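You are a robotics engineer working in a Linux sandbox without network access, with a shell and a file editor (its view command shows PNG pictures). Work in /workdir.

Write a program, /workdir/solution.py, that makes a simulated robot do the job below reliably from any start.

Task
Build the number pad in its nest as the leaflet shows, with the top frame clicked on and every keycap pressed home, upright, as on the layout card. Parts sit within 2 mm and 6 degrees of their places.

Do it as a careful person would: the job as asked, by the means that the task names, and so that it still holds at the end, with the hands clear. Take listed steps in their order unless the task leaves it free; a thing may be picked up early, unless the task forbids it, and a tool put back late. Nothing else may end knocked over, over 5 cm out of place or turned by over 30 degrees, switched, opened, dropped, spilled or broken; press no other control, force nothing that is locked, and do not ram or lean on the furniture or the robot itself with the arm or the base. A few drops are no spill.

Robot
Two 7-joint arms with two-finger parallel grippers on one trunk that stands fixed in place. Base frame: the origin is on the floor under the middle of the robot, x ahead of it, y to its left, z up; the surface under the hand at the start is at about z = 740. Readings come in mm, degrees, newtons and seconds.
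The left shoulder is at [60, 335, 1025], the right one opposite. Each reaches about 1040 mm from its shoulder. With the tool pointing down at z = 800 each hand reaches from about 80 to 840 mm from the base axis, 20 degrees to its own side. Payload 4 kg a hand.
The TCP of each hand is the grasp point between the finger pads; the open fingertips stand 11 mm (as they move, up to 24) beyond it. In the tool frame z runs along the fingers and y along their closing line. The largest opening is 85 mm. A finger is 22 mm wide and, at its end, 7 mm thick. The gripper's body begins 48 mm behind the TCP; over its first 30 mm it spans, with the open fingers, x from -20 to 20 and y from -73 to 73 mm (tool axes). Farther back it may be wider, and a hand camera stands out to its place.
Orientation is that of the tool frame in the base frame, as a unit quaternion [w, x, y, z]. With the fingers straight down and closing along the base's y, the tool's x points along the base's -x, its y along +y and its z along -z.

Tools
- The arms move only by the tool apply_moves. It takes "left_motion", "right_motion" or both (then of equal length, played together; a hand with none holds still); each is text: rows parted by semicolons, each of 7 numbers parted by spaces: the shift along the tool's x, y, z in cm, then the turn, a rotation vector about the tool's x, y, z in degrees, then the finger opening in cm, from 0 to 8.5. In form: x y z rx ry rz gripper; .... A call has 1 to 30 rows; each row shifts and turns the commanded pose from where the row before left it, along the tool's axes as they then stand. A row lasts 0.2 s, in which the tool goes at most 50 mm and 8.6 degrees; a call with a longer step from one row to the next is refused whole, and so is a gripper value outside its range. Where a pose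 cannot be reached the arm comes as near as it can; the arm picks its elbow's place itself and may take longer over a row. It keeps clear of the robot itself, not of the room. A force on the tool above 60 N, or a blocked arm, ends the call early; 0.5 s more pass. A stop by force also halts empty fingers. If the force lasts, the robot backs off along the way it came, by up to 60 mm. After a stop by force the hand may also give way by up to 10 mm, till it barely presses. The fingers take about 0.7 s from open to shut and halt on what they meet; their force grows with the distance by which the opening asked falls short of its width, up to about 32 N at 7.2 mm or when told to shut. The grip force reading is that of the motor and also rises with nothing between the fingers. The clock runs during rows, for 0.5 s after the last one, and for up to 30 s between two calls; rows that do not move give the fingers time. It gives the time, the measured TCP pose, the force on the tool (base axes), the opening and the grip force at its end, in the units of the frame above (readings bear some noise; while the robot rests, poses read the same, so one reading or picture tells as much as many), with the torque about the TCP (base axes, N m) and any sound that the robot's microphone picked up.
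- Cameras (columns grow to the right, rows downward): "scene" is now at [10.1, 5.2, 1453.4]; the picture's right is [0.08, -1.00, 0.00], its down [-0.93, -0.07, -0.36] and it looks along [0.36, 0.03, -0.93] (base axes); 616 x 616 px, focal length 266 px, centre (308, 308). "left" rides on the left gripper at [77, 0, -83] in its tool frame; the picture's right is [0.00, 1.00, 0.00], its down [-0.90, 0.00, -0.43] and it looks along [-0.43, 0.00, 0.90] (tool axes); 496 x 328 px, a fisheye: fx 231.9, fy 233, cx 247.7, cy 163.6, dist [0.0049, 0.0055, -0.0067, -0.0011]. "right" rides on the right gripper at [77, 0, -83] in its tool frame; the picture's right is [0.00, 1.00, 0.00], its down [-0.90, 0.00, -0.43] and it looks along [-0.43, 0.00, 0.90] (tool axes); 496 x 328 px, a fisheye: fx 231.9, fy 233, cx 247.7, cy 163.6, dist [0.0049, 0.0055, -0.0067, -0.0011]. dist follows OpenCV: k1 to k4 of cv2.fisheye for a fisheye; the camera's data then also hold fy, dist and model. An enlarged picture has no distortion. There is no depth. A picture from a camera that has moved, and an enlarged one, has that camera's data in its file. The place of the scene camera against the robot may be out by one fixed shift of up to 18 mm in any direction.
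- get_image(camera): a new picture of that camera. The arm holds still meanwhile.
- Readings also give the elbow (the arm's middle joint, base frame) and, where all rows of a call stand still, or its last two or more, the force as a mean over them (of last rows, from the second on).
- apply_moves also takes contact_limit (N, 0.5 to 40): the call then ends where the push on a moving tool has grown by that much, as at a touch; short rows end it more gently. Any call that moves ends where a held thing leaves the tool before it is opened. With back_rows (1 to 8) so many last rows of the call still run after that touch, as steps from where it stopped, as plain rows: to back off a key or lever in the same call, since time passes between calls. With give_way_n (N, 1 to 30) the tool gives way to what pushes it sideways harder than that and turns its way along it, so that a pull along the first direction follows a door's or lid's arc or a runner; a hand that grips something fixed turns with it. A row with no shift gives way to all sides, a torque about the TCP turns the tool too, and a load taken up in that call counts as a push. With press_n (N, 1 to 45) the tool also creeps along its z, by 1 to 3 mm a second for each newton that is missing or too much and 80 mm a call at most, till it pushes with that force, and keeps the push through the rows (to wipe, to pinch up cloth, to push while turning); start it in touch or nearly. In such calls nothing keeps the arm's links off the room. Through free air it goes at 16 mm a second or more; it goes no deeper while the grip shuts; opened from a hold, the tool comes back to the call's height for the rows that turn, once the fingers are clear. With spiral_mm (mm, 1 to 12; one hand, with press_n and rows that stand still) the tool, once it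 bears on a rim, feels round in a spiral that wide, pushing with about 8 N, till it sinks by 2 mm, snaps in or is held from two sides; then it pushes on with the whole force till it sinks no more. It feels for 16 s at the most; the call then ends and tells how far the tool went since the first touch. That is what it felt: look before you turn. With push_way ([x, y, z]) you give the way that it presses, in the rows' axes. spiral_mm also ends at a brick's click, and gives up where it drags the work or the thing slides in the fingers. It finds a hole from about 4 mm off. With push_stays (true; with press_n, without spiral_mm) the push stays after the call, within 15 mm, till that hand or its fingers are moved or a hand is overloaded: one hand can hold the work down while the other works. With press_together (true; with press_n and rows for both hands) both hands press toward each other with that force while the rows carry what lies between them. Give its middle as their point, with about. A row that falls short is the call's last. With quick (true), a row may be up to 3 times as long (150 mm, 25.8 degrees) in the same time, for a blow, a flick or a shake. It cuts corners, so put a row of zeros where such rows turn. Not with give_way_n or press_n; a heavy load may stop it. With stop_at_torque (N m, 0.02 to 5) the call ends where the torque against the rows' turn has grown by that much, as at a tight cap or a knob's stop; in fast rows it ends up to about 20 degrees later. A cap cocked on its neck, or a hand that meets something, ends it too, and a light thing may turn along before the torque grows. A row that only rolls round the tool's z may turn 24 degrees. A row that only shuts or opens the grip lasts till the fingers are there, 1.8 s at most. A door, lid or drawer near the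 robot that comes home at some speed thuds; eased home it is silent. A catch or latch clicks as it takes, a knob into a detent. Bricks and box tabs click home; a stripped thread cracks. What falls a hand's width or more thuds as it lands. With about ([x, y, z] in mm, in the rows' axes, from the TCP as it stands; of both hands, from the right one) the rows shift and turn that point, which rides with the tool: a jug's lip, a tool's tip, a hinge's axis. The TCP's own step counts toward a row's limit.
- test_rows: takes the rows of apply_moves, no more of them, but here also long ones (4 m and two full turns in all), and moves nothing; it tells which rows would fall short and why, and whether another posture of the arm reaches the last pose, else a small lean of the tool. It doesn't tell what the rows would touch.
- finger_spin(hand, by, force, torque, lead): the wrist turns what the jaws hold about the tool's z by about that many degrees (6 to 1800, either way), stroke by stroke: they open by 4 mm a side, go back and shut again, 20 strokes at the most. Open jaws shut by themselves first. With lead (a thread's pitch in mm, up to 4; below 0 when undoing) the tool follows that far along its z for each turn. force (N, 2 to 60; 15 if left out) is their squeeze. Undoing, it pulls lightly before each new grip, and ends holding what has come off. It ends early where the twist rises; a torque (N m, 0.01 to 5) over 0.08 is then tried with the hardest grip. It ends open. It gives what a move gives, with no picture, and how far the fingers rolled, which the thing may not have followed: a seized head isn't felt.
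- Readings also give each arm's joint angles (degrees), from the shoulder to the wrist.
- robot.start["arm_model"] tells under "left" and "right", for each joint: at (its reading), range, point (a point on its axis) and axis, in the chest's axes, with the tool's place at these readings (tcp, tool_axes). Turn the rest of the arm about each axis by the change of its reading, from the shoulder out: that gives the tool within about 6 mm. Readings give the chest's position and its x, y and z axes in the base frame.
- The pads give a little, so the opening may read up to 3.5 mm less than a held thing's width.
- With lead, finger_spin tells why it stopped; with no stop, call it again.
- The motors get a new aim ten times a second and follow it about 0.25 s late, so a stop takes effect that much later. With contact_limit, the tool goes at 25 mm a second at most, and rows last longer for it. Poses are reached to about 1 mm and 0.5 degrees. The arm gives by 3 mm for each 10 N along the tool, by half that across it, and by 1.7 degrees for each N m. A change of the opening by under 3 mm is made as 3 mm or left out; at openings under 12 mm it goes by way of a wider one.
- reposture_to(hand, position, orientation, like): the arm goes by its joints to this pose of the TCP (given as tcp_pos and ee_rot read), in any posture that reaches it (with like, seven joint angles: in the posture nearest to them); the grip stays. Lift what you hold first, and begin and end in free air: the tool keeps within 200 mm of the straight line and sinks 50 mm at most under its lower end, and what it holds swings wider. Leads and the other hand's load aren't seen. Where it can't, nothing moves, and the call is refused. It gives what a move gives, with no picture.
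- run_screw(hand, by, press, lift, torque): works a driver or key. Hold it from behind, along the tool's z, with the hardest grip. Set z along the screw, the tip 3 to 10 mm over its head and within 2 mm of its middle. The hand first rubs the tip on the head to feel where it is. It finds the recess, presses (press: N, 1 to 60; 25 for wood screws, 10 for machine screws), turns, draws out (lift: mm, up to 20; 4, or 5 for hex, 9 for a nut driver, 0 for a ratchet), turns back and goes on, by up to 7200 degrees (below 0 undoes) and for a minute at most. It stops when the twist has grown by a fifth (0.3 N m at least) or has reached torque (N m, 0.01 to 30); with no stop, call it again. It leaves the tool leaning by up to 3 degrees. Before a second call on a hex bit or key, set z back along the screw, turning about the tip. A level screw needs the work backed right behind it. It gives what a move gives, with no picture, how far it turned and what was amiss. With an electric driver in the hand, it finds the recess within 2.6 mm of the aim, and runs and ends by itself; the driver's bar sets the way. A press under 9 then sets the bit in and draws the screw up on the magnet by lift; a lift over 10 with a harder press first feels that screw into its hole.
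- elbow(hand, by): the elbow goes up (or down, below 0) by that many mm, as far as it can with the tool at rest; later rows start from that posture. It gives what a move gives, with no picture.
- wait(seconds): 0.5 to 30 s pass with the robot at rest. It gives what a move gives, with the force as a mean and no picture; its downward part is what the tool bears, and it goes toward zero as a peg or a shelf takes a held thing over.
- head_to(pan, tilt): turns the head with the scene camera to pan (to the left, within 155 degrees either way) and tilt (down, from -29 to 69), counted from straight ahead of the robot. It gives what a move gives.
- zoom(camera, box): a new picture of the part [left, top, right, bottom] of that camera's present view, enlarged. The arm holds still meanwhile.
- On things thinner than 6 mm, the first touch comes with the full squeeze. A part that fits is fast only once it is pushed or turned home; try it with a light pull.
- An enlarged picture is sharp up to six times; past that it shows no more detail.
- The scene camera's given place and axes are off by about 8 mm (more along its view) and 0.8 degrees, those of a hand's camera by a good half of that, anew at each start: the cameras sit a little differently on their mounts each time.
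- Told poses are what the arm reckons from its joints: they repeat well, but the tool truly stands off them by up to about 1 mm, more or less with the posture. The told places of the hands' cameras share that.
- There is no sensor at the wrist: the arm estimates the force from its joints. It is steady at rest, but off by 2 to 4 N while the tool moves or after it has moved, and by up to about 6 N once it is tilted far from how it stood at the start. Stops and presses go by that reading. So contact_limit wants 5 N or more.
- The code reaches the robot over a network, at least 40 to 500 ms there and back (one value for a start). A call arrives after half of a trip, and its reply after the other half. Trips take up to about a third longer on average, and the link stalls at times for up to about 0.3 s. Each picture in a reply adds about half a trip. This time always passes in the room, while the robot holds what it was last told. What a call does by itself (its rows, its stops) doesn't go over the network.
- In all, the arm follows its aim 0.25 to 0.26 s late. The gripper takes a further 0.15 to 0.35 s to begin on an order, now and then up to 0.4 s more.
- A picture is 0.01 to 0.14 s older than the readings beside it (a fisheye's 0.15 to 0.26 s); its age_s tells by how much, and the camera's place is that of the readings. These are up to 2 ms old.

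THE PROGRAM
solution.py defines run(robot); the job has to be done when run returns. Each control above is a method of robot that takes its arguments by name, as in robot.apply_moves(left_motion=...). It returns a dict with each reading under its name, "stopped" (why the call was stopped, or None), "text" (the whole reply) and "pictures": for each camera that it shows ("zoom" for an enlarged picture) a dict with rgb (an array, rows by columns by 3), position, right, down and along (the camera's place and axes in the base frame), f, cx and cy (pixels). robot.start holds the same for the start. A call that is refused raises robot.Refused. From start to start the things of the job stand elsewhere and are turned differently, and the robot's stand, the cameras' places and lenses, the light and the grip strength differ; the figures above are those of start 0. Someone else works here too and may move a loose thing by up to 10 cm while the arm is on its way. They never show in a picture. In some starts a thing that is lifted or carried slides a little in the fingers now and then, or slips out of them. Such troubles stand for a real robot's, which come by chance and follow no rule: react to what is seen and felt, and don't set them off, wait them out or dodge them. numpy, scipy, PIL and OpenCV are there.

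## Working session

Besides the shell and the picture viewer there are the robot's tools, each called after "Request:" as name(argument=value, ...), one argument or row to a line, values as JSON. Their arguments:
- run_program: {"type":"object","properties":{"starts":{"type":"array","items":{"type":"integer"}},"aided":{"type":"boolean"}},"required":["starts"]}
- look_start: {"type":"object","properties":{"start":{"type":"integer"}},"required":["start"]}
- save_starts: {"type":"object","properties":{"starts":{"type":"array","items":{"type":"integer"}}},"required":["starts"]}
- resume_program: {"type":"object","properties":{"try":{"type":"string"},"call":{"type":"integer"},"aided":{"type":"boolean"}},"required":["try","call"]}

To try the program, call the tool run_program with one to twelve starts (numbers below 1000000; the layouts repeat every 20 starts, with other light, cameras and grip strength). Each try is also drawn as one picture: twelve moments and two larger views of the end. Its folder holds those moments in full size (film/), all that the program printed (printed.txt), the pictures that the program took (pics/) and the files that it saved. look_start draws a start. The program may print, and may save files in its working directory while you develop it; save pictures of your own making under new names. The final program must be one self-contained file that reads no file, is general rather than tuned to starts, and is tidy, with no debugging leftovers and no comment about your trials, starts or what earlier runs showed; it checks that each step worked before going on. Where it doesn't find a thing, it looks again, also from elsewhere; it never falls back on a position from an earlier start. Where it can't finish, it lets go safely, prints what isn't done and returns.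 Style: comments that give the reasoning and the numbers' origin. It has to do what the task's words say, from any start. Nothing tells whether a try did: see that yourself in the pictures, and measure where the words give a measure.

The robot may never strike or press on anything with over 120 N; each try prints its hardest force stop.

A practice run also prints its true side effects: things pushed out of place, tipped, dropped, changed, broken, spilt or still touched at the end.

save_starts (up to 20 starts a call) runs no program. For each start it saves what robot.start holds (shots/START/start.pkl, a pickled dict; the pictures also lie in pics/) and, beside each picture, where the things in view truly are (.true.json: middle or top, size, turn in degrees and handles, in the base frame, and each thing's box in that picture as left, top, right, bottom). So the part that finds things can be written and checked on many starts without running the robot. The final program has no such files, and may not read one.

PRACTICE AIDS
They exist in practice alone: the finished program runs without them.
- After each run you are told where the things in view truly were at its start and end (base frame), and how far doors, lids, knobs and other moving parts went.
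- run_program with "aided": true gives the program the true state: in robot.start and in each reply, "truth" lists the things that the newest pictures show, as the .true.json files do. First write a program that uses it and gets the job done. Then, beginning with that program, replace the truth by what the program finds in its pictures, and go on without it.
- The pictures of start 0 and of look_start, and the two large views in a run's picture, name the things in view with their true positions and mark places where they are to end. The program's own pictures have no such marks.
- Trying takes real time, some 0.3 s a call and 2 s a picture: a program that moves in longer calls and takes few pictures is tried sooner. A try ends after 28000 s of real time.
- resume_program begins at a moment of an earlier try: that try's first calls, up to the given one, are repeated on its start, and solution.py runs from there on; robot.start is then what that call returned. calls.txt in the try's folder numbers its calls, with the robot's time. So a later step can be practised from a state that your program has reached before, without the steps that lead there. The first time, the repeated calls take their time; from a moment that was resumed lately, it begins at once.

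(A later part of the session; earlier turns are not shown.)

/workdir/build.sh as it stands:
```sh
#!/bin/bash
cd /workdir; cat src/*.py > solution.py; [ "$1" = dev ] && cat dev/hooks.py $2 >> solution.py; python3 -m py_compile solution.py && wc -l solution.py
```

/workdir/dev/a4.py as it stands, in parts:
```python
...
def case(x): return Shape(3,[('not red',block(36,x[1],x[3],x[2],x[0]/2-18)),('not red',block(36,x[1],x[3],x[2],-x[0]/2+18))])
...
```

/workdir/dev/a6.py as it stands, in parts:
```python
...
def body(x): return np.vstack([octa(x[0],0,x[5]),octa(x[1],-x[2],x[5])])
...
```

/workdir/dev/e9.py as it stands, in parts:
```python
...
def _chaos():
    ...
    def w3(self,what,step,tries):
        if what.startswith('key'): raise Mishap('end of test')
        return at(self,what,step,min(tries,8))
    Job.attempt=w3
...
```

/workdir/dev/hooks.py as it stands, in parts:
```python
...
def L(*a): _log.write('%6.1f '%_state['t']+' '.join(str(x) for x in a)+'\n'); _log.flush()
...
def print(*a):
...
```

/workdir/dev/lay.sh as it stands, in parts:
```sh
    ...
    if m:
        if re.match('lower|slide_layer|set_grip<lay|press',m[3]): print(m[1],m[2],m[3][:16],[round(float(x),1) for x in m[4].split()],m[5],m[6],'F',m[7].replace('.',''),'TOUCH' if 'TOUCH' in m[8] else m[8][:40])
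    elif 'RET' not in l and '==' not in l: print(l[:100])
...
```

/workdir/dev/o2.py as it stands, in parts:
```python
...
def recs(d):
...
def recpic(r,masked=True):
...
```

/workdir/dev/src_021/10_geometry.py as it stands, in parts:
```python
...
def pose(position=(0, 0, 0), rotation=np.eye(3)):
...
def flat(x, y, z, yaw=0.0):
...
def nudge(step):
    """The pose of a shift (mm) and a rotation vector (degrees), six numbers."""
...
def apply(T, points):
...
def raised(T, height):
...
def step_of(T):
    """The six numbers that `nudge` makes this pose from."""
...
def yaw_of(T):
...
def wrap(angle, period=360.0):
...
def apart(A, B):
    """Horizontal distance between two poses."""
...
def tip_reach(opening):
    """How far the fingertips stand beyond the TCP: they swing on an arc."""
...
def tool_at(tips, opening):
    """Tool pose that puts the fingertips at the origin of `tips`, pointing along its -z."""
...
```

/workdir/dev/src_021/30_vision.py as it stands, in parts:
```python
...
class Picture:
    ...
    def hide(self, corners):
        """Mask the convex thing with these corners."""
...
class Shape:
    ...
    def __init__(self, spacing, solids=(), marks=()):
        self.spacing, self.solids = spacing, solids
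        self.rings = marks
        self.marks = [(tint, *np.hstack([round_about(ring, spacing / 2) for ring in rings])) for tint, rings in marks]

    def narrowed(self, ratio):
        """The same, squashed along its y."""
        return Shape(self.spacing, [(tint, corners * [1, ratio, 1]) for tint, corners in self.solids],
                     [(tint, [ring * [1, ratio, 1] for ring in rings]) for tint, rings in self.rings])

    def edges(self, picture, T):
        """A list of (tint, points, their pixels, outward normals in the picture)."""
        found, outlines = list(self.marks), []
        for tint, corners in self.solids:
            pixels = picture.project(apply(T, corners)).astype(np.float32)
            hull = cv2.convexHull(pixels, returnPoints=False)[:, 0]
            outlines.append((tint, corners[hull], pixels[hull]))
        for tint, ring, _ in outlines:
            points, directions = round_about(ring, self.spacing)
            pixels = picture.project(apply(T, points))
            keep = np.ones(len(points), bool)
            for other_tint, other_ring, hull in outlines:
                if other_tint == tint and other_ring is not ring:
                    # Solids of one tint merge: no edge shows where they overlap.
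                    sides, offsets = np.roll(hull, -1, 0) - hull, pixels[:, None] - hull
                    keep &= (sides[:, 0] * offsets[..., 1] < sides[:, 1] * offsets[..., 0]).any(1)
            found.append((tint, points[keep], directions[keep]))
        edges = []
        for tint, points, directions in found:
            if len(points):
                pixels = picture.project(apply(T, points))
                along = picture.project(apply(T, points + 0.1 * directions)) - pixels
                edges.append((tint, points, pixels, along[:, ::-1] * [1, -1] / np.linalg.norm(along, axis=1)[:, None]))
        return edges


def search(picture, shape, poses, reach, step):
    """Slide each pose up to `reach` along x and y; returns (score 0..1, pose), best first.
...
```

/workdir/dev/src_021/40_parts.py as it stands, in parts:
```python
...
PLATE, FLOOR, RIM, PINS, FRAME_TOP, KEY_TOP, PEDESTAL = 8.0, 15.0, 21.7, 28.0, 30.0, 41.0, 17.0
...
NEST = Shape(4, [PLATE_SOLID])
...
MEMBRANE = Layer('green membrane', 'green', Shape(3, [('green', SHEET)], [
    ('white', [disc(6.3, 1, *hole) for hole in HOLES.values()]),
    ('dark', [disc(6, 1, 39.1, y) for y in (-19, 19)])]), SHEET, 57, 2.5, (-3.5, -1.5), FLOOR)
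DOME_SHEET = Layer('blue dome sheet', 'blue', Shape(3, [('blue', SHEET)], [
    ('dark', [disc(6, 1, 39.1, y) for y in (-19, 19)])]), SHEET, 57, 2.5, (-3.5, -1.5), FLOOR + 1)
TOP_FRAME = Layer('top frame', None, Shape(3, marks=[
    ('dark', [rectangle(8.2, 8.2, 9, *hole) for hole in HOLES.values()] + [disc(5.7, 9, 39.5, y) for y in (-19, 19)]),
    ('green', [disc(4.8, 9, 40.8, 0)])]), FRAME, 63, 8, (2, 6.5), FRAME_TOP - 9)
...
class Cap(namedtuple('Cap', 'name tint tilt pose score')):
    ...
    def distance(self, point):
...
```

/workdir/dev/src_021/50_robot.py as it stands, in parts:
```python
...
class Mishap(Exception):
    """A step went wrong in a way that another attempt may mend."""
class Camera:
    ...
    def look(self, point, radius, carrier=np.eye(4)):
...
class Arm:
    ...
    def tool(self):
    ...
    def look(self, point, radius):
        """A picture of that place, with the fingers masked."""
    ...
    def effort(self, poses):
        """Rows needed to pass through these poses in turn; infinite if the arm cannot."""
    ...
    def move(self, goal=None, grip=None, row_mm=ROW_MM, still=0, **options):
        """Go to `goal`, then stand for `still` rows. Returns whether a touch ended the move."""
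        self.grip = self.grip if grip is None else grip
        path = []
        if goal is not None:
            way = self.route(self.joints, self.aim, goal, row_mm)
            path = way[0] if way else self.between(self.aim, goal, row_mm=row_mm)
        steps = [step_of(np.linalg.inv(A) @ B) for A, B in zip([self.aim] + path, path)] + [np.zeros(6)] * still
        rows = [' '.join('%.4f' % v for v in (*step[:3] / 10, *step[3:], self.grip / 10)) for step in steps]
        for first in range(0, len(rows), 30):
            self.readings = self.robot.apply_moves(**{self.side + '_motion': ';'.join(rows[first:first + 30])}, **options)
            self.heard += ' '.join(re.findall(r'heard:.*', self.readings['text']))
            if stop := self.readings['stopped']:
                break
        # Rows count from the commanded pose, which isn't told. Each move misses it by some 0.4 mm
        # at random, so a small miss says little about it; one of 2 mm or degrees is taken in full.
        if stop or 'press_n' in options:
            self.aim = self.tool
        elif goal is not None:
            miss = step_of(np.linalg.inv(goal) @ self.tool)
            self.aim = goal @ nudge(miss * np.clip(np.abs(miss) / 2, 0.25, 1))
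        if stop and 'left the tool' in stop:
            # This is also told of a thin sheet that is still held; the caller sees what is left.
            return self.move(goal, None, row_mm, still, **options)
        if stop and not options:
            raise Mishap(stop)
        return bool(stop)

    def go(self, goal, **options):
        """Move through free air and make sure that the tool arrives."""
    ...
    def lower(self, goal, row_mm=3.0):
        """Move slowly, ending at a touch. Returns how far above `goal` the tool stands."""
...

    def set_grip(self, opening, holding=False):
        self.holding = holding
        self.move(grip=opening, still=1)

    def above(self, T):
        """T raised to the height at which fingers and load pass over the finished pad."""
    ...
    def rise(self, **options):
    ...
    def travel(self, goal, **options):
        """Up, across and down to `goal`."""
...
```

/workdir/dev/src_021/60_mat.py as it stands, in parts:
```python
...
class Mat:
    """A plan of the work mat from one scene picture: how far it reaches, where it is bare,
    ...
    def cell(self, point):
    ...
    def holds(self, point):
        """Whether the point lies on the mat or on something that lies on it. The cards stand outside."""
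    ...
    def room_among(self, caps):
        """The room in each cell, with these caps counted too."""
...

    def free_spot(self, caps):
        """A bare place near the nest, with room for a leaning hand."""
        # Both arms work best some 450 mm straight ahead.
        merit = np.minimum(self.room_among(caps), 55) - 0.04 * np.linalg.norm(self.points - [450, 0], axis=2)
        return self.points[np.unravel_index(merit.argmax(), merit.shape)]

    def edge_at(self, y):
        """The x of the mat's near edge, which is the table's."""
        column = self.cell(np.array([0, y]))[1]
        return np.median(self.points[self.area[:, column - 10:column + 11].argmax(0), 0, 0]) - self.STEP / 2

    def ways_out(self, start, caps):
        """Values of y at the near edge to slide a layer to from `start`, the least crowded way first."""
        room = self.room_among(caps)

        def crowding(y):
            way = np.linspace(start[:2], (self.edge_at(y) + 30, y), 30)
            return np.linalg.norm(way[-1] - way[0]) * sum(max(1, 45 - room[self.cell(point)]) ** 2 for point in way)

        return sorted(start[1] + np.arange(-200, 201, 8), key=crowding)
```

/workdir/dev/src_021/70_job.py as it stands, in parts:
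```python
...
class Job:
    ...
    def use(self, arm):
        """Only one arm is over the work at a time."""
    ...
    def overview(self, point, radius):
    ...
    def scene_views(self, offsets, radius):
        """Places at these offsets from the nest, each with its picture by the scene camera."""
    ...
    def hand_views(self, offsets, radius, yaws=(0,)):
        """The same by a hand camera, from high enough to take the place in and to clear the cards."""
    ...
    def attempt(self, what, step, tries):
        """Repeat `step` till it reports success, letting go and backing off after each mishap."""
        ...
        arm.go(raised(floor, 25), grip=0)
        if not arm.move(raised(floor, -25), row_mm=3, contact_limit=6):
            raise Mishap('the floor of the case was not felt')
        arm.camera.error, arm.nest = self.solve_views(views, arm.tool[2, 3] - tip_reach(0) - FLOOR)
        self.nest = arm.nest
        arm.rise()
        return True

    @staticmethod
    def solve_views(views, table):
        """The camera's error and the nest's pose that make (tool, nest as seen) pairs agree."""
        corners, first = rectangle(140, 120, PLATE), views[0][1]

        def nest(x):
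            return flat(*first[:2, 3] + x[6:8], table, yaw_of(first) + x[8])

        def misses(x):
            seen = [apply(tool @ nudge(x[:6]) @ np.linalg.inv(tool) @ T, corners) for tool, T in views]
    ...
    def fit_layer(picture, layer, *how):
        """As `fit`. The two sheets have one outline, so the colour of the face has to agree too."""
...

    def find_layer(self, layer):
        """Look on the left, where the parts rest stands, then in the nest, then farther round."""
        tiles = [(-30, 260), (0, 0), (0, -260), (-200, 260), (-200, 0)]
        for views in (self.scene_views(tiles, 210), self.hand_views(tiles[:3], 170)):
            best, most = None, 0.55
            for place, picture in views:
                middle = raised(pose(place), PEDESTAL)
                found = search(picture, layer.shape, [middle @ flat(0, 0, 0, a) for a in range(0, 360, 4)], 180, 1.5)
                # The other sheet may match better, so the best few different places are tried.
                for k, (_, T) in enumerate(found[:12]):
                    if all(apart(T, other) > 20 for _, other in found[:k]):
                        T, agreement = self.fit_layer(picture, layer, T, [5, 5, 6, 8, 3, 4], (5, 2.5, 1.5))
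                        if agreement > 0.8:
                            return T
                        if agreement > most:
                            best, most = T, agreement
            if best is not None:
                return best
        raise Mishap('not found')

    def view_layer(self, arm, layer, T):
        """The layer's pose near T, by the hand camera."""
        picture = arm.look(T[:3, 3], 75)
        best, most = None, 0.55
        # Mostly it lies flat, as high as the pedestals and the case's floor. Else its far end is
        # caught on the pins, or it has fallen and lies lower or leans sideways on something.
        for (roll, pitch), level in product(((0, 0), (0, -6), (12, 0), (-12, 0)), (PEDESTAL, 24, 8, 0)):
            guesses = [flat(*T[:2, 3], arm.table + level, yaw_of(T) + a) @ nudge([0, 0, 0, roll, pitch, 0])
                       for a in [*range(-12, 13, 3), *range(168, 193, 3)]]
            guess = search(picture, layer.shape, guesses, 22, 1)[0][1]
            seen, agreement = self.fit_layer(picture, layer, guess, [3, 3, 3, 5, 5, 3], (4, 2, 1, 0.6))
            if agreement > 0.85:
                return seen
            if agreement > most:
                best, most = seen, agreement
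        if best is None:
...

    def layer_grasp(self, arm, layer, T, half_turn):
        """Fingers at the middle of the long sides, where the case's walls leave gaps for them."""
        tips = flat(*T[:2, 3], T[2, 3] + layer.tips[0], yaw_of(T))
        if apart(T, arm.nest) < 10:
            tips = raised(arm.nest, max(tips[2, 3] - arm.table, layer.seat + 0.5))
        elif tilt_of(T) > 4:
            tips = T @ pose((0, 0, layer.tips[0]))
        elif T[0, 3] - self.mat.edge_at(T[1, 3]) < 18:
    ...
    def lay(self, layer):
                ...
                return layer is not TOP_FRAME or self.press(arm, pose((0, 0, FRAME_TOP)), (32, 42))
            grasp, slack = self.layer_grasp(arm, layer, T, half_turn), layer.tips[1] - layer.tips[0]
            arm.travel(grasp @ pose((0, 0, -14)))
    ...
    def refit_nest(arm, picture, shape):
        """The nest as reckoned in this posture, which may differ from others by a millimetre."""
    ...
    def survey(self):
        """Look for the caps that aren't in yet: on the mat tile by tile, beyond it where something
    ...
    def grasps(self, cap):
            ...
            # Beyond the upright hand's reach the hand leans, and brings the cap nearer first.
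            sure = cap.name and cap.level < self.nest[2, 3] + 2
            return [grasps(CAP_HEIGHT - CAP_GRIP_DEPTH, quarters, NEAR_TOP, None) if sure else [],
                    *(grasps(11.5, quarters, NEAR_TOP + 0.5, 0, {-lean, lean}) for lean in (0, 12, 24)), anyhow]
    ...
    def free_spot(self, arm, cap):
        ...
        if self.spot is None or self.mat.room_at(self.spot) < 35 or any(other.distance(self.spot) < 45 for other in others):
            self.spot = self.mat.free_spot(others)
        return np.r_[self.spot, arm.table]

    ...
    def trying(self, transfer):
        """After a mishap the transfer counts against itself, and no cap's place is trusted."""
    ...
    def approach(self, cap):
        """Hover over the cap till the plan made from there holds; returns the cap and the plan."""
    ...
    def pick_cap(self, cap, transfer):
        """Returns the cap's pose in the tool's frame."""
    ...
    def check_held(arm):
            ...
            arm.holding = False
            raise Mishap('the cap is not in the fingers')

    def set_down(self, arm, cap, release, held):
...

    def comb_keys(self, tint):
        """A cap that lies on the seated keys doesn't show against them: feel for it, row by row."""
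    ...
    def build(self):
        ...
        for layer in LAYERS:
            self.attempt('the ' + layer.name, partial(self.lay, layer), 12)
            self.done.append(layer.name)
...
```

View /workdir/pics/a.png

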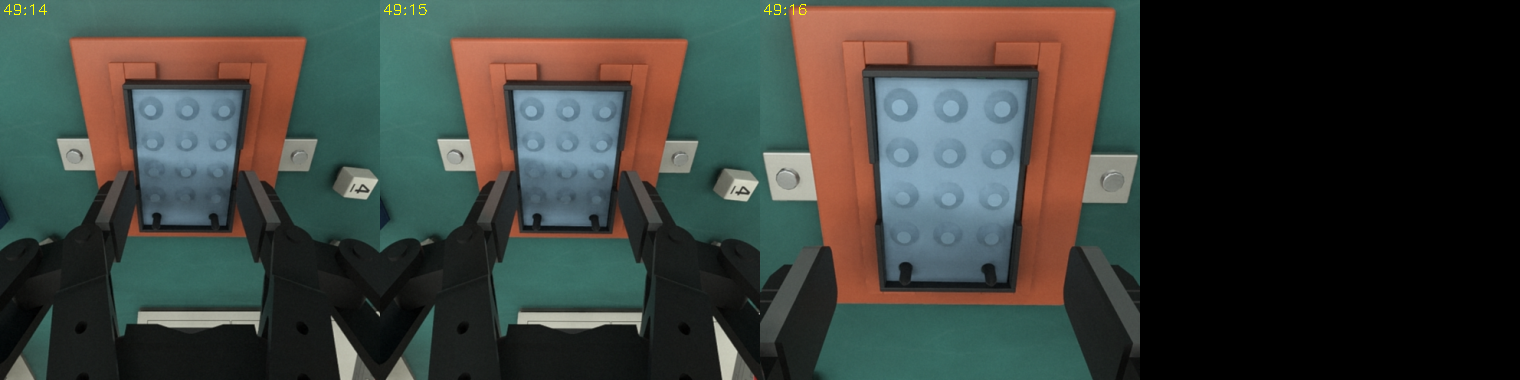

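```bash
cd /workdir && cat > dev/e12.py <<'P'
# experiment: does a firm hold on the dome sheet last?
_state['limit']=1200
def _exp():
    def build(self):
        self.attempt('the nest', self.find_nest, 1)
        arm=self.arms[0]
        self.attempt('cam', partial(self.calibrate, arm), 3)
        self.attempt('the scene camera', self.calibrate_scene, 3)
        self.mat = Mat(self.overview(self.nest[:3, 3], Mat.HALF), self.nest)
        def R(): return '%.1f/%.0f'%(arm.opening,arm.readings['left_finger_force'])
        for layer,ask in ((DOME_SHEET,54.5),(DOME_SHEET,52),(MEMBRANE,54.5)):
            T=self.find_layer(layer)
            arm.travel(arm.above(tool_at(flat(*T[:3,3],yaw_of(T)),57)),grip=69,still=2)
            T=self.view_layer(arm,layer,T)
            g=self.layer_grasp(arm,layer,T,0)
            arm.travel(g@pose((0,0,-14))); arm.lower(g,row_mm=4)
            out=[]
            for _ in range(8):
                arm.move(grip=ask,still=3); out.append(R())
                if arm.opening>56: break
                arm.move(grip=64,still=2)
            a=raised(g,22); b=self.layer_grasp(arm,layer,raised(arm.nest,38),0); b[2,3]=a[2,3]
            arm.move(a,row_mm=15); out.append('lift '+R())
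            for k in range(12):
                arm.move(b); arm.move(a); out.append(R())
                if not arm.squeezes: break
            L('RESULT',layer.name,ask,*out)
            if not arm.squeezes and layer is MEMBRANE: break
            lost=not arm.squeezes
            arm.move(raised(g,.5),row_mm=8); arm.set_grip(69); arm.rise()
            if lost and ask==54.5: 
                T=self.find_layer(layer); L('RESULT lies at',step_of(T))
                if abs(T[2,3]-757)>4: break
    Job.build=build
_exp()
P
./build.sh dev dev/e12.py
```

```text
1681 solution.py
```

Request:
run_program(
  starts=[53,54,49],
  aided=true,
)

```text
start 53: the program ran to its end; ended at 270 s after 120 calls; force stops 0; side effects: none; picture: runs/024_start53/film.png
truly, at the start (base frame, mm): green membrane middle [549.0, 235.0, 757.0], turned -59.0 degrees; blue dome sheet middle [594.0, 160.0, 759.0], turned -59.0 degrees; top frame middle [503.0, 311.0, 761.0], turned -59.0 degrees; seven keycap middle [609.0, -119.0, 749.0], turned -133.0 degrees; eight keycap middle [335.0, -17.0, 749.0], turned 42.0 degrees; nine keycap middle [622.0, -180.0, 749.0], turned 105.0 degrees; four keycap middle [384.0, -249.0, 749.0], turned -174.0 degrees; five keycap middle [386.0, -43.0, 749.0], turned 91.0 degrees; six keycap middle [673.0, -35.0, 749.0], turned 121.0 degrees; one keycap middle [626.0, -225.0, 749.0], turned -109.0 degrees; two keycap middle [359.0, 69.0, 749.0], turned 102.0 degrees; three keycap middle [462.0, -378.0, 749.0], turned -23.0 degrees; zero keycap middle [624.0, -265.0, 749.0], turned -78.0 degrees; delete keycap middle [446.0, 69.0, 749.0], turned -155.0 degrees; enter keycap middle [608.0, -314.0, 749.0], turned -117.0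 degrees; bottom case middle [510.0, -25.0, 758.0], turned -90.0 degrees
truly, at the end (base frame, mm): green membrane middle [549.0, 235.0, 757.0], turned -59.0 degrees; blue dome sheet middle [593.0, 159.0, 759.0], turned -60.0 degrees; top frame middle [503.0, 311.0, 761.0], turned -59.0 degrees; seven keycap middle [609.0, -119.0, 749.0], turned -133.0 degrees; eight keycap middle [335.0, -17.0, 749.0], turned 42.0 degrees; nine keycap middle [622.0, -180.0, 749.0], turned 105.0 degrees; four keycap middle [384.0, -249.0, 749.0], turned -174.0 degrees; five keycap middle [386.0, -43.0, 749.0], turned 91.0 degrees; six keycap middle [673.0, -35.0, 749.0], turned 121.0 degrees; one keycap middle [626.0, -225.0, 749.0], turned -109.0 degrees; two keycap middle [359.0, 69.0, 749.0], turned 102.0 degrees; three keycap middle [462.0, -378.0, 749.0], turned -23.0 degrees; zero keycap middle [624.0, -265.0, 749.0], turned -78.0 degrees; delete keycap middle [446.0, 69.0, 749.0], turned -155.0 degrees; enter keycap middle [608.0, -314.0, 749.0], turned -117.0 degrees; blue plug middle [359.0, 577.0, 746.0], turned -180.0 degrees
Not done: green membrane, blue dome sheet, top frame, 7, 8, 9, 4, 5, 6, 1, 2, 3, 0, DEL, ENT

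start 54: the program ran to its end; ended at 235 s after 124 calls; force stops 0; side effects: none; picture: runs/024_start54/film.png
truly, at the start (base frame, mm): green membrane middle [471.0, 240.0, 757.0], turned -94.0 degrees; blue dome sheet middle [465.0, 152.0, 759.0], turned -94.0 degrees; top frame middle [477.0, 328.0, 761.0], turned -94.0 degrees; seven keycap middle [555.0, -196.0, 749.0], turned 99.0 degrees; eight keycap middle [323.0, -68.0, 749.0], turned -86.0 degrees; nine keycap middle [334.0, 62.0, 749.0], turned -55.0 degrees; four keycap middle [546.0, 46.0, 749.0], turned 160.0 degrees; five keycap middle [304.0, -118.0, 749.0], turned 51.0 degrees; six keycap middle [476.0, -356.0, 749.0], turned -54.0 degrees; one keycap middle [435.0, -132.0, 749.0], turned 135.0 degrees; two keycap middle [563.0, -5.0, 749.0], turned 105.0 degrees; three keycap middle [573.0, -94.0, 749.0], turned -11.0 degrees; zero keycap middle [516.0, -117.0, 749.0], turned 145.0 degrees; delete keycap middle [385.0, -119.0, 749.0], turned 24.0 degrees; enter keycap middle [314.0, -188.0, 749.0], turned -115.0 degrees; parts rest middle [471.0, 240.0, 748.0], turned -94.0 degrees
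truly, at the end (base frame, mm): green membrane middle [470.0, 241.0, 757.0], turned -94.0 degrees; blue dome sheet middle [464.0, 153.0, 759.0], turned -95.0 degrees; top frame middle [477.0, 328.0, 761.0], turned -94.0 degrees; seven keycap middle [555.0, -196.0, 749.0], turned 99.0 degrees; eight keycap middle [323.0, -68.0, 749.0], turned -86.0 degrees; nine keycap middle [334.0, 62.0, 749.0], turned -55.0 degrees; four keycap middle [546.0, 46.0, 749.0], turned 160.0 degrees; five keycap middle [304.0, -118.0, 749.0], turned 51.0 degrees; six keycap middle [476.0, -356.0, 749.0], turned -54.0 degrees; one keycap middle [435.0, -132.0, 749.0], turned 135.0 degrees; two keycap middle [563.0, -5.0, 749.0], turned 105.0 degrees; three keycap middle [573.0, -94.0, 749.0], turned -11.0 degrees; zero keycap middle [516.0, -117.0, 749.0], turned 145.0 degrees; delete keycap middle [385.0, -119.0, 749.0], turned 24.0 degrees; enter keycap middle [314.0, -188.0, 749.0], turned -115.0 degrees; blue plug middle [309.0, 577.0, 746.0], turned -180.0 degrees
Not done: green membrane, blue dome sheet, top frame, 7, 8, 9, 4, 5, 6, 1, 2, 3, 0, DEL, ENT

start 49: the program ran to its end; ended at 197 s after 115 calls; force stops 0; side effects: none; picture: runs/024_start49/film.png
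truly, at the start (base frame, mm): green membrane middle [343.0, 176.0, 757.0], turned -71.0 degrees; blue dome sheet middle [371.0, 93.0, 759.0], turned -71.0 degrees; top frame middle [314.0, 259.0, 761.0], turned -71.0 degrees; seven keycap middle [348.0, -153.0, 749.0], turned 13.0 degrees; eight keycap middle [436.0, -401.0, 749.0], turned 78.0 degrees; nine keycap middle [545.0, 47.0, 749.0], turned -113.0 degrees; four keycap middle [476.0, 33.0, 749.0], turned -7.0 degrees; five keycap middle [283.0, -261.0, 749.0], turned 118.0 degrees; six keycap middle [347.0, -67.0, 749.0], turned 73.0 degrees; one keycap middle [597.0, -160.0, 749.0], turned 107.0 degrees; two keycap middle [578.0, -450.0, 749.0], turned -28.0 degrees; three keycap middle [291.0, -86.0, 749.0], turned -11.0 degrees; zero keycap middle [544.0, -184.0, 749.0], turned 33.0 degrees; delete keycap middle [572.0, -306.0, 749.0], turned 90.0 degrees; enter keycap middle [352.0, -376.0, 749.0], turned -58.0 degrees; leaflet middle [729.0, 91.0, 873.0], turned -89.0 degrees
truly, at the end (base frame, mm): green membrane middle [416.0, 14.0, 745.0], turned -76.0 degrees; blue dome sheet middle [444.0, -45.0, 763.0], turned -87.0 degrees; top frame middle [314.0, 259.0, 761.0], turned -71.0 degrees; seven keycap middle [348.0, -153.0, 749.0], turned 13.0 degrees; eight keycap middle [436.0, -401.0, 749.0], turned 78.0 degrees; nine keycap middle [545.0, 47.0, 749.0], turned -113.0 degrees; four keycap middle [476.0, 33.0, 749.0], turned -7.0 degrees; five keycap middle [283.0, -261.0, 749.0], turned 118.0 degrees; six keycap middle [347.0, -67.0, 749.0], turned 73.0 degrees; one keycap middle [597.0, -160.0, 749.0], turned 107.0 degrees; two keycap middle [578.0, -450.0, 749.0], turned -28.0 degrees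; three keycap middle [291.0, -86.0, 749.0], turned -11.0 degrees; zero keycap middle [544.0, -184.0, 749.0], turned 33.0 degrees; delete keycap middle [572.0, -306.0, 749.0], turned 90.0 degrees; enter keycap middle [352.0, -376.0, 749.0], turned -58.0 degrees; yellow plug middle [403.0, 562.0, 746.0], turned -180.0 degrees
Not done: green membrane, blue dome sheet, top frame, 7, 8, 9, 4, 5, 6, 1, 2, 3, 0, DEL, ENT
```

```bash
cd /workdir && grep -h "RESULT\|PRINT" runs/024_start*/log.txt
```

```text
  82.2 RESULT blue dome sheet 54.5 56.3/5 lift 57.0/6 57.0/5 57.0/5 57.0/6 57.0/6 57.0/6 57.0/6 57.0/6 57.0/6 57.0/6 57.0/6 54.7/0
  89.7 RESULT lies at [445.91 -45.02 758.14  -0.01  -0.65   3.87]
 130.2 RESULT blue dome sheet 52 57.0/12 lift 57.0/12 57.0/12 57.0/13 57.0/12 57.0/12 57.0/12 57.0/12 57.0/12 57.0/12 57.0/12 57.0/12 57.0/12 57.0/12
 193.9 RESULT green membrane 54.5 57.0/5 lift 57.0/4 57.0/4 57.0/4 57.0/5 57.0/4 57.0/4 57.0/4 57.0/4 57.0/5 54.7/0
 197.2 PRINT Not done: green membrane, blue dome sheet, top frame, 7, 8, 9, 4, 5, 6, 1, 2, 3, 0, DEL, ENT
 103.4 RESULT blue dome sheet 54.5 56.8/7 lift 56.8/7 56.8/8 56.8/7 56.8/8 56.8/7 56.8/6 56.8/7 56.8/8 56.8/8 56.8/8 56.8/7 56.8/8 56.8/7
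 181.9 RESULT blue dome sheet 52 56.8/17 lift 56.8/17 56.8/17 56.8/18 56.8/17 56.8/17 56.8/17 56.8/17 56.8/18 56.8/17 56.8/17 56.8/16 56.8/17 56.8/17
 262.6 RESULT green membrane 54.5 56.8/6 lift 56.8/6 56.8/6 56.8/6 56.8/6 56.8/6 56.8/6 56.8/6 56.8/6 56.8/6 56.8/7 56.8/6 56.8/7 56.8/6
 269.8 PRINT Not done: green membrane, blue dome sheet, top frame, 7, 8, 9, 4, 5, 6, 1, 2, 3, 0, DEL, ENT
  89.1 RESULT blue dome sheet 54.5 56.6/6 lift 56.9/7 56.9/6 56.9/7 56.9/7 56.9/7 56.9/7 56.9/7 56.9/6 56.9/7 56.9/7 56.9/7 56.9/7 56.9/7
 160.8 RESULT blue dome sheet 52 52.6/2 52.3/3 56.9/14 lift 56.9/14 56.9/14 56.9/14 56.9/14 56.9/13 56.9/14 56.9/13 56.9/14 56.9/14 56.9/13 56.9/14 56.9/14 56.9/13
 229.1 RESULT green membrane 54.5 56.9/5 lift 56.9/5 56.9/5 56.9/4 56.9/5 56.9/5 56.9/5 56.9/5 56.9/5 56.9/5 56.9/5 56.9/5 56.9/5 56.9/5
 234.9 PRINT Not done: green membrane, blue dome sheet, top frame, 7, 8, 9, 4, 5, 6, 1, 2, 3, 0, DEL, ENT
```

```bash
cd /workdir && python3 - <<'P'
import re
p='src/70_job.py'; s=open(p).read()
a=s.index("    def find_layer(self, layer):"); b=s.index("    def view_layer(")
s=s[:a]+'''    def find_layer(self, layer):
        """Look on the left, where the parts rest stands, then in the nest, then farther round.
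        A layer that has fallen may lean steeply on the case."""
        tiles = [(-30, 260), (0, 0), (-200, 260), (-200, 0), (0, -260)]
        for views, rolls in ((self.scene_views(tiles, 210), [0]), (self.scene_views(tiles[:2], 210), [-25, 25]),
                             (self.hand_views(tiles, 170), [-25, 0, 25])):
            best, most = None, 0.55
            for (place, picture), roll in ((view, roll) for view in views for roll in rolls):
                guesses = [flat(*place[:2], place[2] + PEDESTAL, yaw) @ nudge([0, 0, 0, roll, 0, 0])
                           for yaw in range(0, 360, 4)]
                found = search(picture, layer.shape, guesses, 180, 1.5)
                # The other sheet may match better, so the best few different places are tried.
                for k, (_, T) in enumerate(found[:12]):
                    if all(apart(T, other) > 20 for _, other in found[:k]):
                        T, agreement = self.fit_layer(picture, layer, T, [5, 5, 6, 8, 3, 4], (5, 2.5, 1.5))
                        if agreement > 0.8:
                            return T
                        if agreement > most:
                            best, most = T, agreement
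            if best is not None:
                return best
        raise Mishap('not found')

'''+s[b:]
s=s.replace('''        for (roll, pitch), level in product(((0, 0), (0, -6), (12, 0), (-12, 0)), (PEDESTAL, 24, 8, 0)):
''','''        tilts = ((0, 0), (0, -6), (12, 0), (-12, 0), (26, 0), (-26, 0))
        for (roll, pitch), level in product(tilts, (PEDESTAL, 24, 8, 0)):
''')
s=s.replace('''        if apart(T, arm.nest) < 10:
            tips = raised(arm.nest, max(tips[2, 3] - arm.table, layer.seat + 0.5))
''','''        if apart(T, arm.nest) < 10:
            _, y, z = apply(np.linalg.inv(arm.nest), tips[:3, 3])
            tips = arm.nest @ pose((0, y, max(z, layer.seat + 0.5)))
''')
a=s.index("            grasp, slack = self.layer_grasp(arm, layer, T, half_turn)"); b=s.index("    @staticmethod\n    def refit_nest")
s=s[:a]+'''            if not self.pick_layer(arm, layer, self.layer_grasp(arm, layer, T, half_turn)):
                self.push_layer(layer, T)
                break
            self.place_layer(arm, layer, np.linalg.inv(arm.tool) @ T)
            T = raised(arm.nest, layer.seat)
        return False

    @staticmethod
    def pick_layer(arm, layer, grasp):
        """Returns False if the fingers can't get low enough beside it."""
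        highest = grasp[2, 3] + layer.tips[1] - layer.tips[0]
        arm.travel(grasp @ pose((0, 0, -14)))
        arm.lower(grasp, row_mm=4)
        # At times the rubber sheet squashes instead of bearing the grip, and then it hardly holds.
        for _ in range(5):
            if arm.tool[2, 3] < highest:
                arm.set_grip(layer.width - layer.squeeze, holding=True, still=3)
            # The tips swing down as they close. If they meet something then, they lift the hand.
            blocked = arm.tool[2, 3] >= highest
            if not blocked and arm.opening > layer.width - 1:
                return True
            arm.set_grip(layer.width + 12)
            if blocked:
                arm.move(arm.aim @ pose((0, 0, -14)))
                arm.rise()
                return False
        raise Mishap('no firm hold')

    def place_layer(self, arm, layer, held):
        # It is carried low, just over the pins and the other parts, so that a slip does little.
        hover = raised(arm.nest, PINS + 10) @ np.linalg.inv(held)
        arm.go(raised(arm.aim, max(0, hover[2, 3] - arm.aim[2, 3])), row_mm=15)
        for _ in range(3):
            arm.go(hover, still=2)
            self.check_held(arm)
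            picture = arm.look(arm.nest[:3, 3] + [0, 0, PINS], 85)
            expected = arm.tool @ held
            guesses = [expected @ nudge([0, 0, 0, 0, pitch, 0]) for pitch in (0, -5, 5)]
            T, agreement = self.fit_layer(picture, layer, search(picture, layer.shape, guesses, 10, 0.8)[0][1],
                                          [4, 3, 3, 2, 6, 3], (3, 1.5, 0.8, 0.6), expected, arm.tool[:3, :3])
            if agreement > 0.65:
                held = np.linalg.inv(arm.tool) @ T
            picture.hide(apply(arm.tool @ held, layer.body * [1.04, 1.06, 1]))
            nest = self.refit_nest(arm, picture, NEST)
            arm.go(raised(nest, PINS + 2) @ np.linalg.inv(held), still=1)
            # Down till the fingertips are all but on the floor, or the frame on the walls.
            # Fingers that hold it off its middle miss the gaps and end on the walls.
            goal = raised(nest, layer.seat + 1) @ np.linalg.inv(held)
            lowest = FLOOR if abs(held[0, 3]) < 4 else RIM
            goal = raised(goal, max(0, nest[2, 3] + lowest + 0.5 + tip_reach(layer.width) - goal[2, 3]))
            if arm.lower(goal, row_mm=2) < 2.5:
                break
        arm.set_grip(layer.width + 9)
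        arm.rise()

    def push_layer(self, layer, T):
        """Push a fallen layer lengthwise toward the table's near edge, where the fingers can get under it."""
        if not self.loose:
            self.survey()
        start = flat(*T[:2, 3], self.nest[2, 3], wrap(yaw_of(T), 180))
        if apply(T, layer.body[:4])[:, 2].max() > start[2, 3] + 4:
            # What it leans on is under its higher side, so the fingers keep to the lower one.
            opening, aside, ends = 12, 11 * np.sign(T[:3, 2] @ start[:3, 1]), [start @ pose((-60, 0, 0))]
        else:
            opening, aside, ends = 30, 0, self.mat.ways_out(start, self.loose)
        behind = layer.body[:, 0].max() + 11      # half a finger's width behind its far end
        for end, arm, half_turn in product(ends, self.arms, (0, 180)):
            first, last = (tool_at(at @ flat(behind + gap, aside, 0, half_turn), opening)
                           for at, gap in ((start, 6), (end, 0)))
            if arm.effort([arm.above(first), first, last, self.layer_grasp(arm, layer, end, half_turn)]) < np.inf:
                break
        else:
            raise Mishap('out of reach')
        way = np.linspace(first[:3, 3], apply(end, (-25, 0, 0)), 30)
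        for cap in self.loose:
            if min(cap.distance(point) for point in way) < 42:
                self.move_aside(cap)
                return
        self.use(arm).travel(arm.above(first), grip=opening)
        arm.go(raised(first, 36))
        # A sheet is 1 mm thick, so the tips have to glide on whatever is under it.
        height = arm.lower(raised(first, -2), row_mm=4) - 2
        arm.move(raised(last, height), row_mm=5, press_n=4, contact_limit=20)
        arm.move(raised(arm.aim, 5) @ pose((3 * np.sign(arm.aim[0, 0]), 0, 0)))
        arm.rise()

'''+s[b:]
s=s.replace('''            sure = cap.name and cap.level < self.nest[2, 3] + 2
''','''            sure = cap.name and cap.level < self.nest[2, 3] + 2 and TOP_FRAME.name in self.done
''')
s=s.replace('''            self.spot = self.mat.free_spot(others)
''','''            # Both arms work best some 450 mm straight ahead. The layers' way is kept clear till they are in.
            near = (450, 0) if TOP_FRAME.name in self.done else self.nest[:2, 3] - (0, 200)
            self.spot = self.mat.free_spot(others, near)
''')
s=s.replace('''    def comb_keys(self, tint):''','''    def move_aside(self, cap):
        cap, transfer = self.approach(cap)
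        with self.trying(transfer):
            self.set_down(transfer.arm, cap, transfer.release, self.pick_cap(cap, transfer))

    def comb_keys(self, tint):''')
s=s.replace("raise Mishap('the cap is not in the fingers')","raise Mishap('it is not in the fingers')")
s=s.replace("partial(self.lay, layer), 12)","partial(self.lay, layer), 15)")
open(p,'w').write(s)

p='src/60_mat.py'; s=open(p).read()
a=s.index("    def free_spot(self, caps):"); b=s.index("    def edge_at(")
s=s[:a]+'''    def free_spot(self, caps, near):
        """A bare place with room for a leaning hand."""
        merit = np.minimum(self.room_among(caps), 55) - 0.04 * np.linalg.norm(self.points - near, axis=2)
        return self.points[np.unravel_index(merit.argmax(), merit.shape)]

'''+s[b:]
a=s.index("    def ways_out(")
s=s[:a]+'''    def ways_out(self, start, caps):
        """Poses at the near edge to push a layer to from `start`, the best first."""
        room, (x, y, z), ends = self.room_among(caps), start[:3, 3], []
        # It follows two fingers on any way within 20 degrees of its length. It should end square
        # to the edge, with its middle 11 mm inside so that it doesn't tip over.
        for bearing in np.clip(yaw_of(start) + np.arange(-20, 21, 4), -60, 60):
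            goal = y - (x - self.edge_at(y)) * np.tan(np.radians(bearing))
            ends.append(flat(self.edge_at(goal) + 11, goal, z, bearing - np.clip(bearing, -20, 20)))

        def cost(end):
            way = np.linspace(start[:2, 3], end[:2, 3] + (20, 0), 30)
            crowding = np.mean([max(0, 45 - room[self.cell(point)]) ** 2 for point in way])
            return crowding + 20 * abs(yaw_of(end)) + 0.1 * abs(end[1, 3] - y)

        return sorted(ends, key=cost)
'''
open(p,'w').write(s)

p='src/50_robot.py'; s=open(p).read()
s=s.replace('''    def set_grip(self, opening, holding=False):
        self.holding = holding
        self.move(grip=opening, still=1)''','''    def set_grip(self, opening, holding=False, still=1):
        self.holding = holding
        self.move(grip=opening, still=still)''')
s=s.replace("            # This is also told of a thin sheet that is still held; the caller sees what is left.\n","            # The move goes on; the caller then feels whether anything is still held.\n")
open(p,'w').write(s)

p='src/30_vision.py'; s=open(p).read()
a=s.index("    def narrowed(self, ratio):"); b=s.index("    def edges(self")
s=s[:a]+s[b:]
s=s.replace("        self.rings = marks\n","")
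open(p,'w').write(s)
P
sed -i 's/lower|slide_layer|set_grip<lay|press/lower|push_layer|set_grip<pick_l|press/' dev/lay.sh; sed -i "s/min(tries,8)/min(tries,12)/" dev/e9.py; ./build.sh dev dev/e9.py; cat dev/o2.py | head -30
```

```text
1710 solution.py
# offline access to runs with the light recording (>=014) 
exec(open('dev/o.py').read())
def recs(d):
    R={}; F=sorted(glob.glob(f'runs/{d}/pics/*_zoom.png'),key=lambda f:int(f.split('/')[-1].split('_')[0]))
    with open(f'runs/{d}/rec.pkl','rb') as f:
        while True:
            try: r=pickle.load(f)
            except Exception: break
            if 'fit' in r: R[r['n']]['fits'].append(r['fit']); R[r['n']]['clear']=r['clear']
            else: R[r['n']]=dict(r,fits=[],file=F[r['n']] if r['n']<len(F) else None)
    return [R[k] for k in sorted(R)]
def recpic(r,masked=True):
    p=Picture.__new__(Picture); p.rgb=np.array(Image.open(r['file']).convert('RGB')).astype(np.float32); p.camera,p.f,p.centre=r['camera'],r['f'],r['centre']; p.tints={}
    p.clear=np.unpackbits(r['clear'])[:p.rgb.shape[0]*p.rgb.shape[1]].reshape(p.rgb.shape[:2]) if masked and 'clear' in r else np.pad(np.ones(np.array(p.rgb.shape[:2])-8,np.uint8),4); return p
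def recshape(f):
    s=Shape.__new__(Shape); s.spacing,s.solids,s.marks=f[:3]; return s
def show(cs,t): return '; '.join('%s %s %s %.2f %s'%(c.name,c.tint[0],c.tilt,c.score,np.r_[c.middle[:2],c.level-t].round(1)) for c in cs)
```

```bash
cd /workdir && python3 - <<'P'
p='src/70_job.py'; s=open(p).read()
s=s.replace("arm.move(raised(arm.aim, 5) @ pose((3 * np.sign(arm.aim[0, 0]), 0, 0)))","arm.move(pose((4, 0, 4)) @ arm.aim)")
open(p,'w').write(s)
P
./build.sh dev dev/e9.py; head -12 dev/o.py; cat > dev/a30.py <<'P'
exec(open('dev/o2.py').read())
import time
R=recs('021_start53')
for n in (19,20,25,24):
    r=R[n]; pic=recpic(r); place=r['point']
    for roll in (0,-25,25):
        t=time.time()
        guesses=[flat(*place[:2],place[2]+PEDESTAL,yaw)@nudge([0,0,0,roll,0,0]) for yaw in range(0,360,4)]
        found=search(pic,MEMBRANE.shape,guesses,180,1.5)
        for k,(s,T) in enumerate(found[:12]):
            if all(apart(T,o)>20 for _,o in found[:k]):
                T,a=Job.fit_layer(pic,MEMBRANE,T,[5,5,6,8,3,4],(5,2.5,1.5)); print(n,roll,'%.2f %.2f'%(s,a),step_of(T).round(),'%.1fs'%(time.time()-t))
r=R[18]; pic=recpic(r); T=flat(510,10,757,-5)
for (roll,pitch),level in product(((0,0),(12,0),(-12,0),(26,0),(-26,0)),(17,24)):
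    guesses=[flat(*T[:2,3],740+level,yaw_of(T)+a)@nudge([0,0,0,roll,pitch,0]) for a in [*range(-12,13,3),*range(168,193,3)]]
    S,a=Job.fit_layer(pic,MEMBRANE,search(pic,MEMBRANE.shape,guesses,22,1)[0][1],[3,3,3,5,5,3],(4,2,1,.6)); print(roll,level,'%.2f'%a,step_of(S).round())
P
python3 dev/a30.py
```

```text
1710 solution.py
import glob,sys,time,json
from PIL import Image
for _f in ['dev/head.py']+sorted(glob.glob('src/*.py')): exec(open(_f).read())
np.set_printoptions(precision=2,suppress=True,linewidth=200)
S10=(10,15,16,18,19,8,5,1)
def data(s): return pickle.load(open(f'runs/010_start{s}/data.pkl','rb'))
def overlay(p,items,crop=None,size=None):
    k=3; im=cv2.resize(p.rgb.astype(np.uint8),None,fx=k,fy=k,interpolation=cv2.INTER_CUBIC)
    im[cv2.resize(p.clear,None,fx=k,fy=k)==0]//=2
    for shape,T in items:
        for tint,pts,px,n in shape.edges(p,T):
            for q,nn in zip(px,n):
19 0 0.20 0.00 [597. 159. 758.  -0.   0.  31.] 0.7s
19 0 0.15 0.00 [ 567.  208.  756.    2.   11. -148.] 0.7s
19 0 0.15 0.00 [492.  55. 756.  -7.  -9. -96.] 0.7s
19 0 0.13 0.00 [574. 165. 757.  -0.  -1. 121.] 0.7s
19 0 0.12 0.00 [554. 152. 757.   1.  -0. 123.] 0.7s
19 -25 0.14 0.00 [559. 202. 755. -30.  -5.  30.] 0.6s
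19 -25 0.13 0.00 [570. 163. 757. -13. -23. 122.] 0.7s
19 -25 0.12 0.00 [500.  53. 756.  -2. -31. 171.] 0.7s
19 -25 0.12 0.00 [474.  57. 755. -29.   2.   1.] 0.7s
19 -25 0.11 0.00 [556. 136. 757. -21.   9. -61.] 0.7s
19 25 0.14 0.00 [ 562.  204.  755.    8.  -39. -145.] 0.7s
19 25 0.13 0.00 [581. 152. 757.  20. -12. -55.] 0.7s
19 25 0.12 0.00 [481. 301. 756.  22.  12.  50.] 0.7s
19 25 0.11 0.00 [454.  56. 755.   1.  41. 161.] 0.7s
19 25 0.11 0.00 [495.  53. 758.  21.  -2.  -7.] 0.7s
19 25 0.11 0.00 [548. 147. 758.  14.  22. 121.] 0.7s
20 0 0.36 0.29 [507.  13. 758.  -4.  -2.  -6.] 0.6s
20 0 0.29 0.21 [531.  -8. 761.  -2.   3.  88.] 0.6s
20 0 0.26 0.20 [490.  37. 758.   3.   0. -95.] 0.6s
20 -25 0.64 0.95 [512.  16. 757. -25.  -2.  -7.] 0.6s
20 -25 0.27 0.35 [545.  -9. 758. -21.  18. -91.] 0.6s
20 -25 0.25 0.16 [493.  -4. 757. -25. -15.  78.] 0.6s
20 25 0.53 0.78 [497.  18. 756.  -3.  37. 170.] 0.7s
20 25 0.26 0.30 [544.  -9. 758.  17.  21.  86.] 0.7s
20 25 0.26 0.19 [534.  35. 758.  19. -22. -92.] 0.7s
25 0 0.35 0.29 [512.  12. 753.  -9.  -0.  -5.] 0.8s
25 0 0.28 0.25 [533. -10. 758.  -2.   7.  89.] 0.8s
25 0 0.25 0.00 [489. -17. 760.   5.   4. -95.] 0.8s
25 -25 0.63 0.98 [512.  15. 757. -25.  -1.  -7.] 0.7s
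25 -25 0.26 0.17 [531. -10. 757. -19. -18.  86.] 0.7s
25 -25 0.24 0.21 [492.  -2. 754. -29. -10.  76.] 0.7s
25 25 0.48 0.65 [516.  15. 756.  -1.  37. 170.] 0.6s
25 25 0.27 0.26 [544. -11. 754.  15.  16.  88.] 0.6s
24 0 0.16 0.00 [ 567.  207.  755.    1.    3. -148.] 0.6s
24 0 0.12 0.00 [581. 147. 759.   0.   0. 120.] 0.6s
24 0 0.11 0.00 [494. 298. 762.  -2.  -3. -59.] 0.6s
24 -25 0.13 0.00 [ 565.  202.  759.   -6.   24. -147.] 0.6s
24 -25 0.11 0.00 [620. 164. 756. -18. -20. 124.] 0.6s
24 -25 0.11 0.00 [593. 167. 753. -18.  -4.  17.] 0.7s
24 -25 0.10 0.00 [567. 149. 757. -25.  13. -60.] 0.7s
24 25 0.13 0.00 [ 603.  159.  756.   10.  -19. -153.] 0.6s
24 25 0.13 0.00 [ 568.  211.  754.    5.  -29. -148.] 0.6s
24 25 0.11 0.00 [ 612.  179.  757.   10.  -37. -161.] 0.7s
24 25 0.10 0.00 [581. 185. 756.  15. -18. -83.] 0.7s
0 17 0.27 [512.  19. 760.  -8.   0.  -6.]
0 24 0.27 [512.  19. 762. -10.   0.  -6.]
12 17 0.27 [512.  12. 759.   1.  22. 174.]
12 24 0.19 [497.  20. 761.   2.  17. 174.]
-12 17 0.93 [513.  16. 756. -25.  -2.  -7.]
-12 24 0.29 [512.  17. 760. -19.   0.  -6.]
26 17 0.64 [517.  16. 756.  -2.  37. 169.]
26 24 0.63 [516.  16. 757.  -2.  38. 169.]
-26 17 0.81 [513.  16. 757. -25.  -1.  -7.]
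-26 24 0.80 [512.  16. 757. -25.  -1.  -7.]
```

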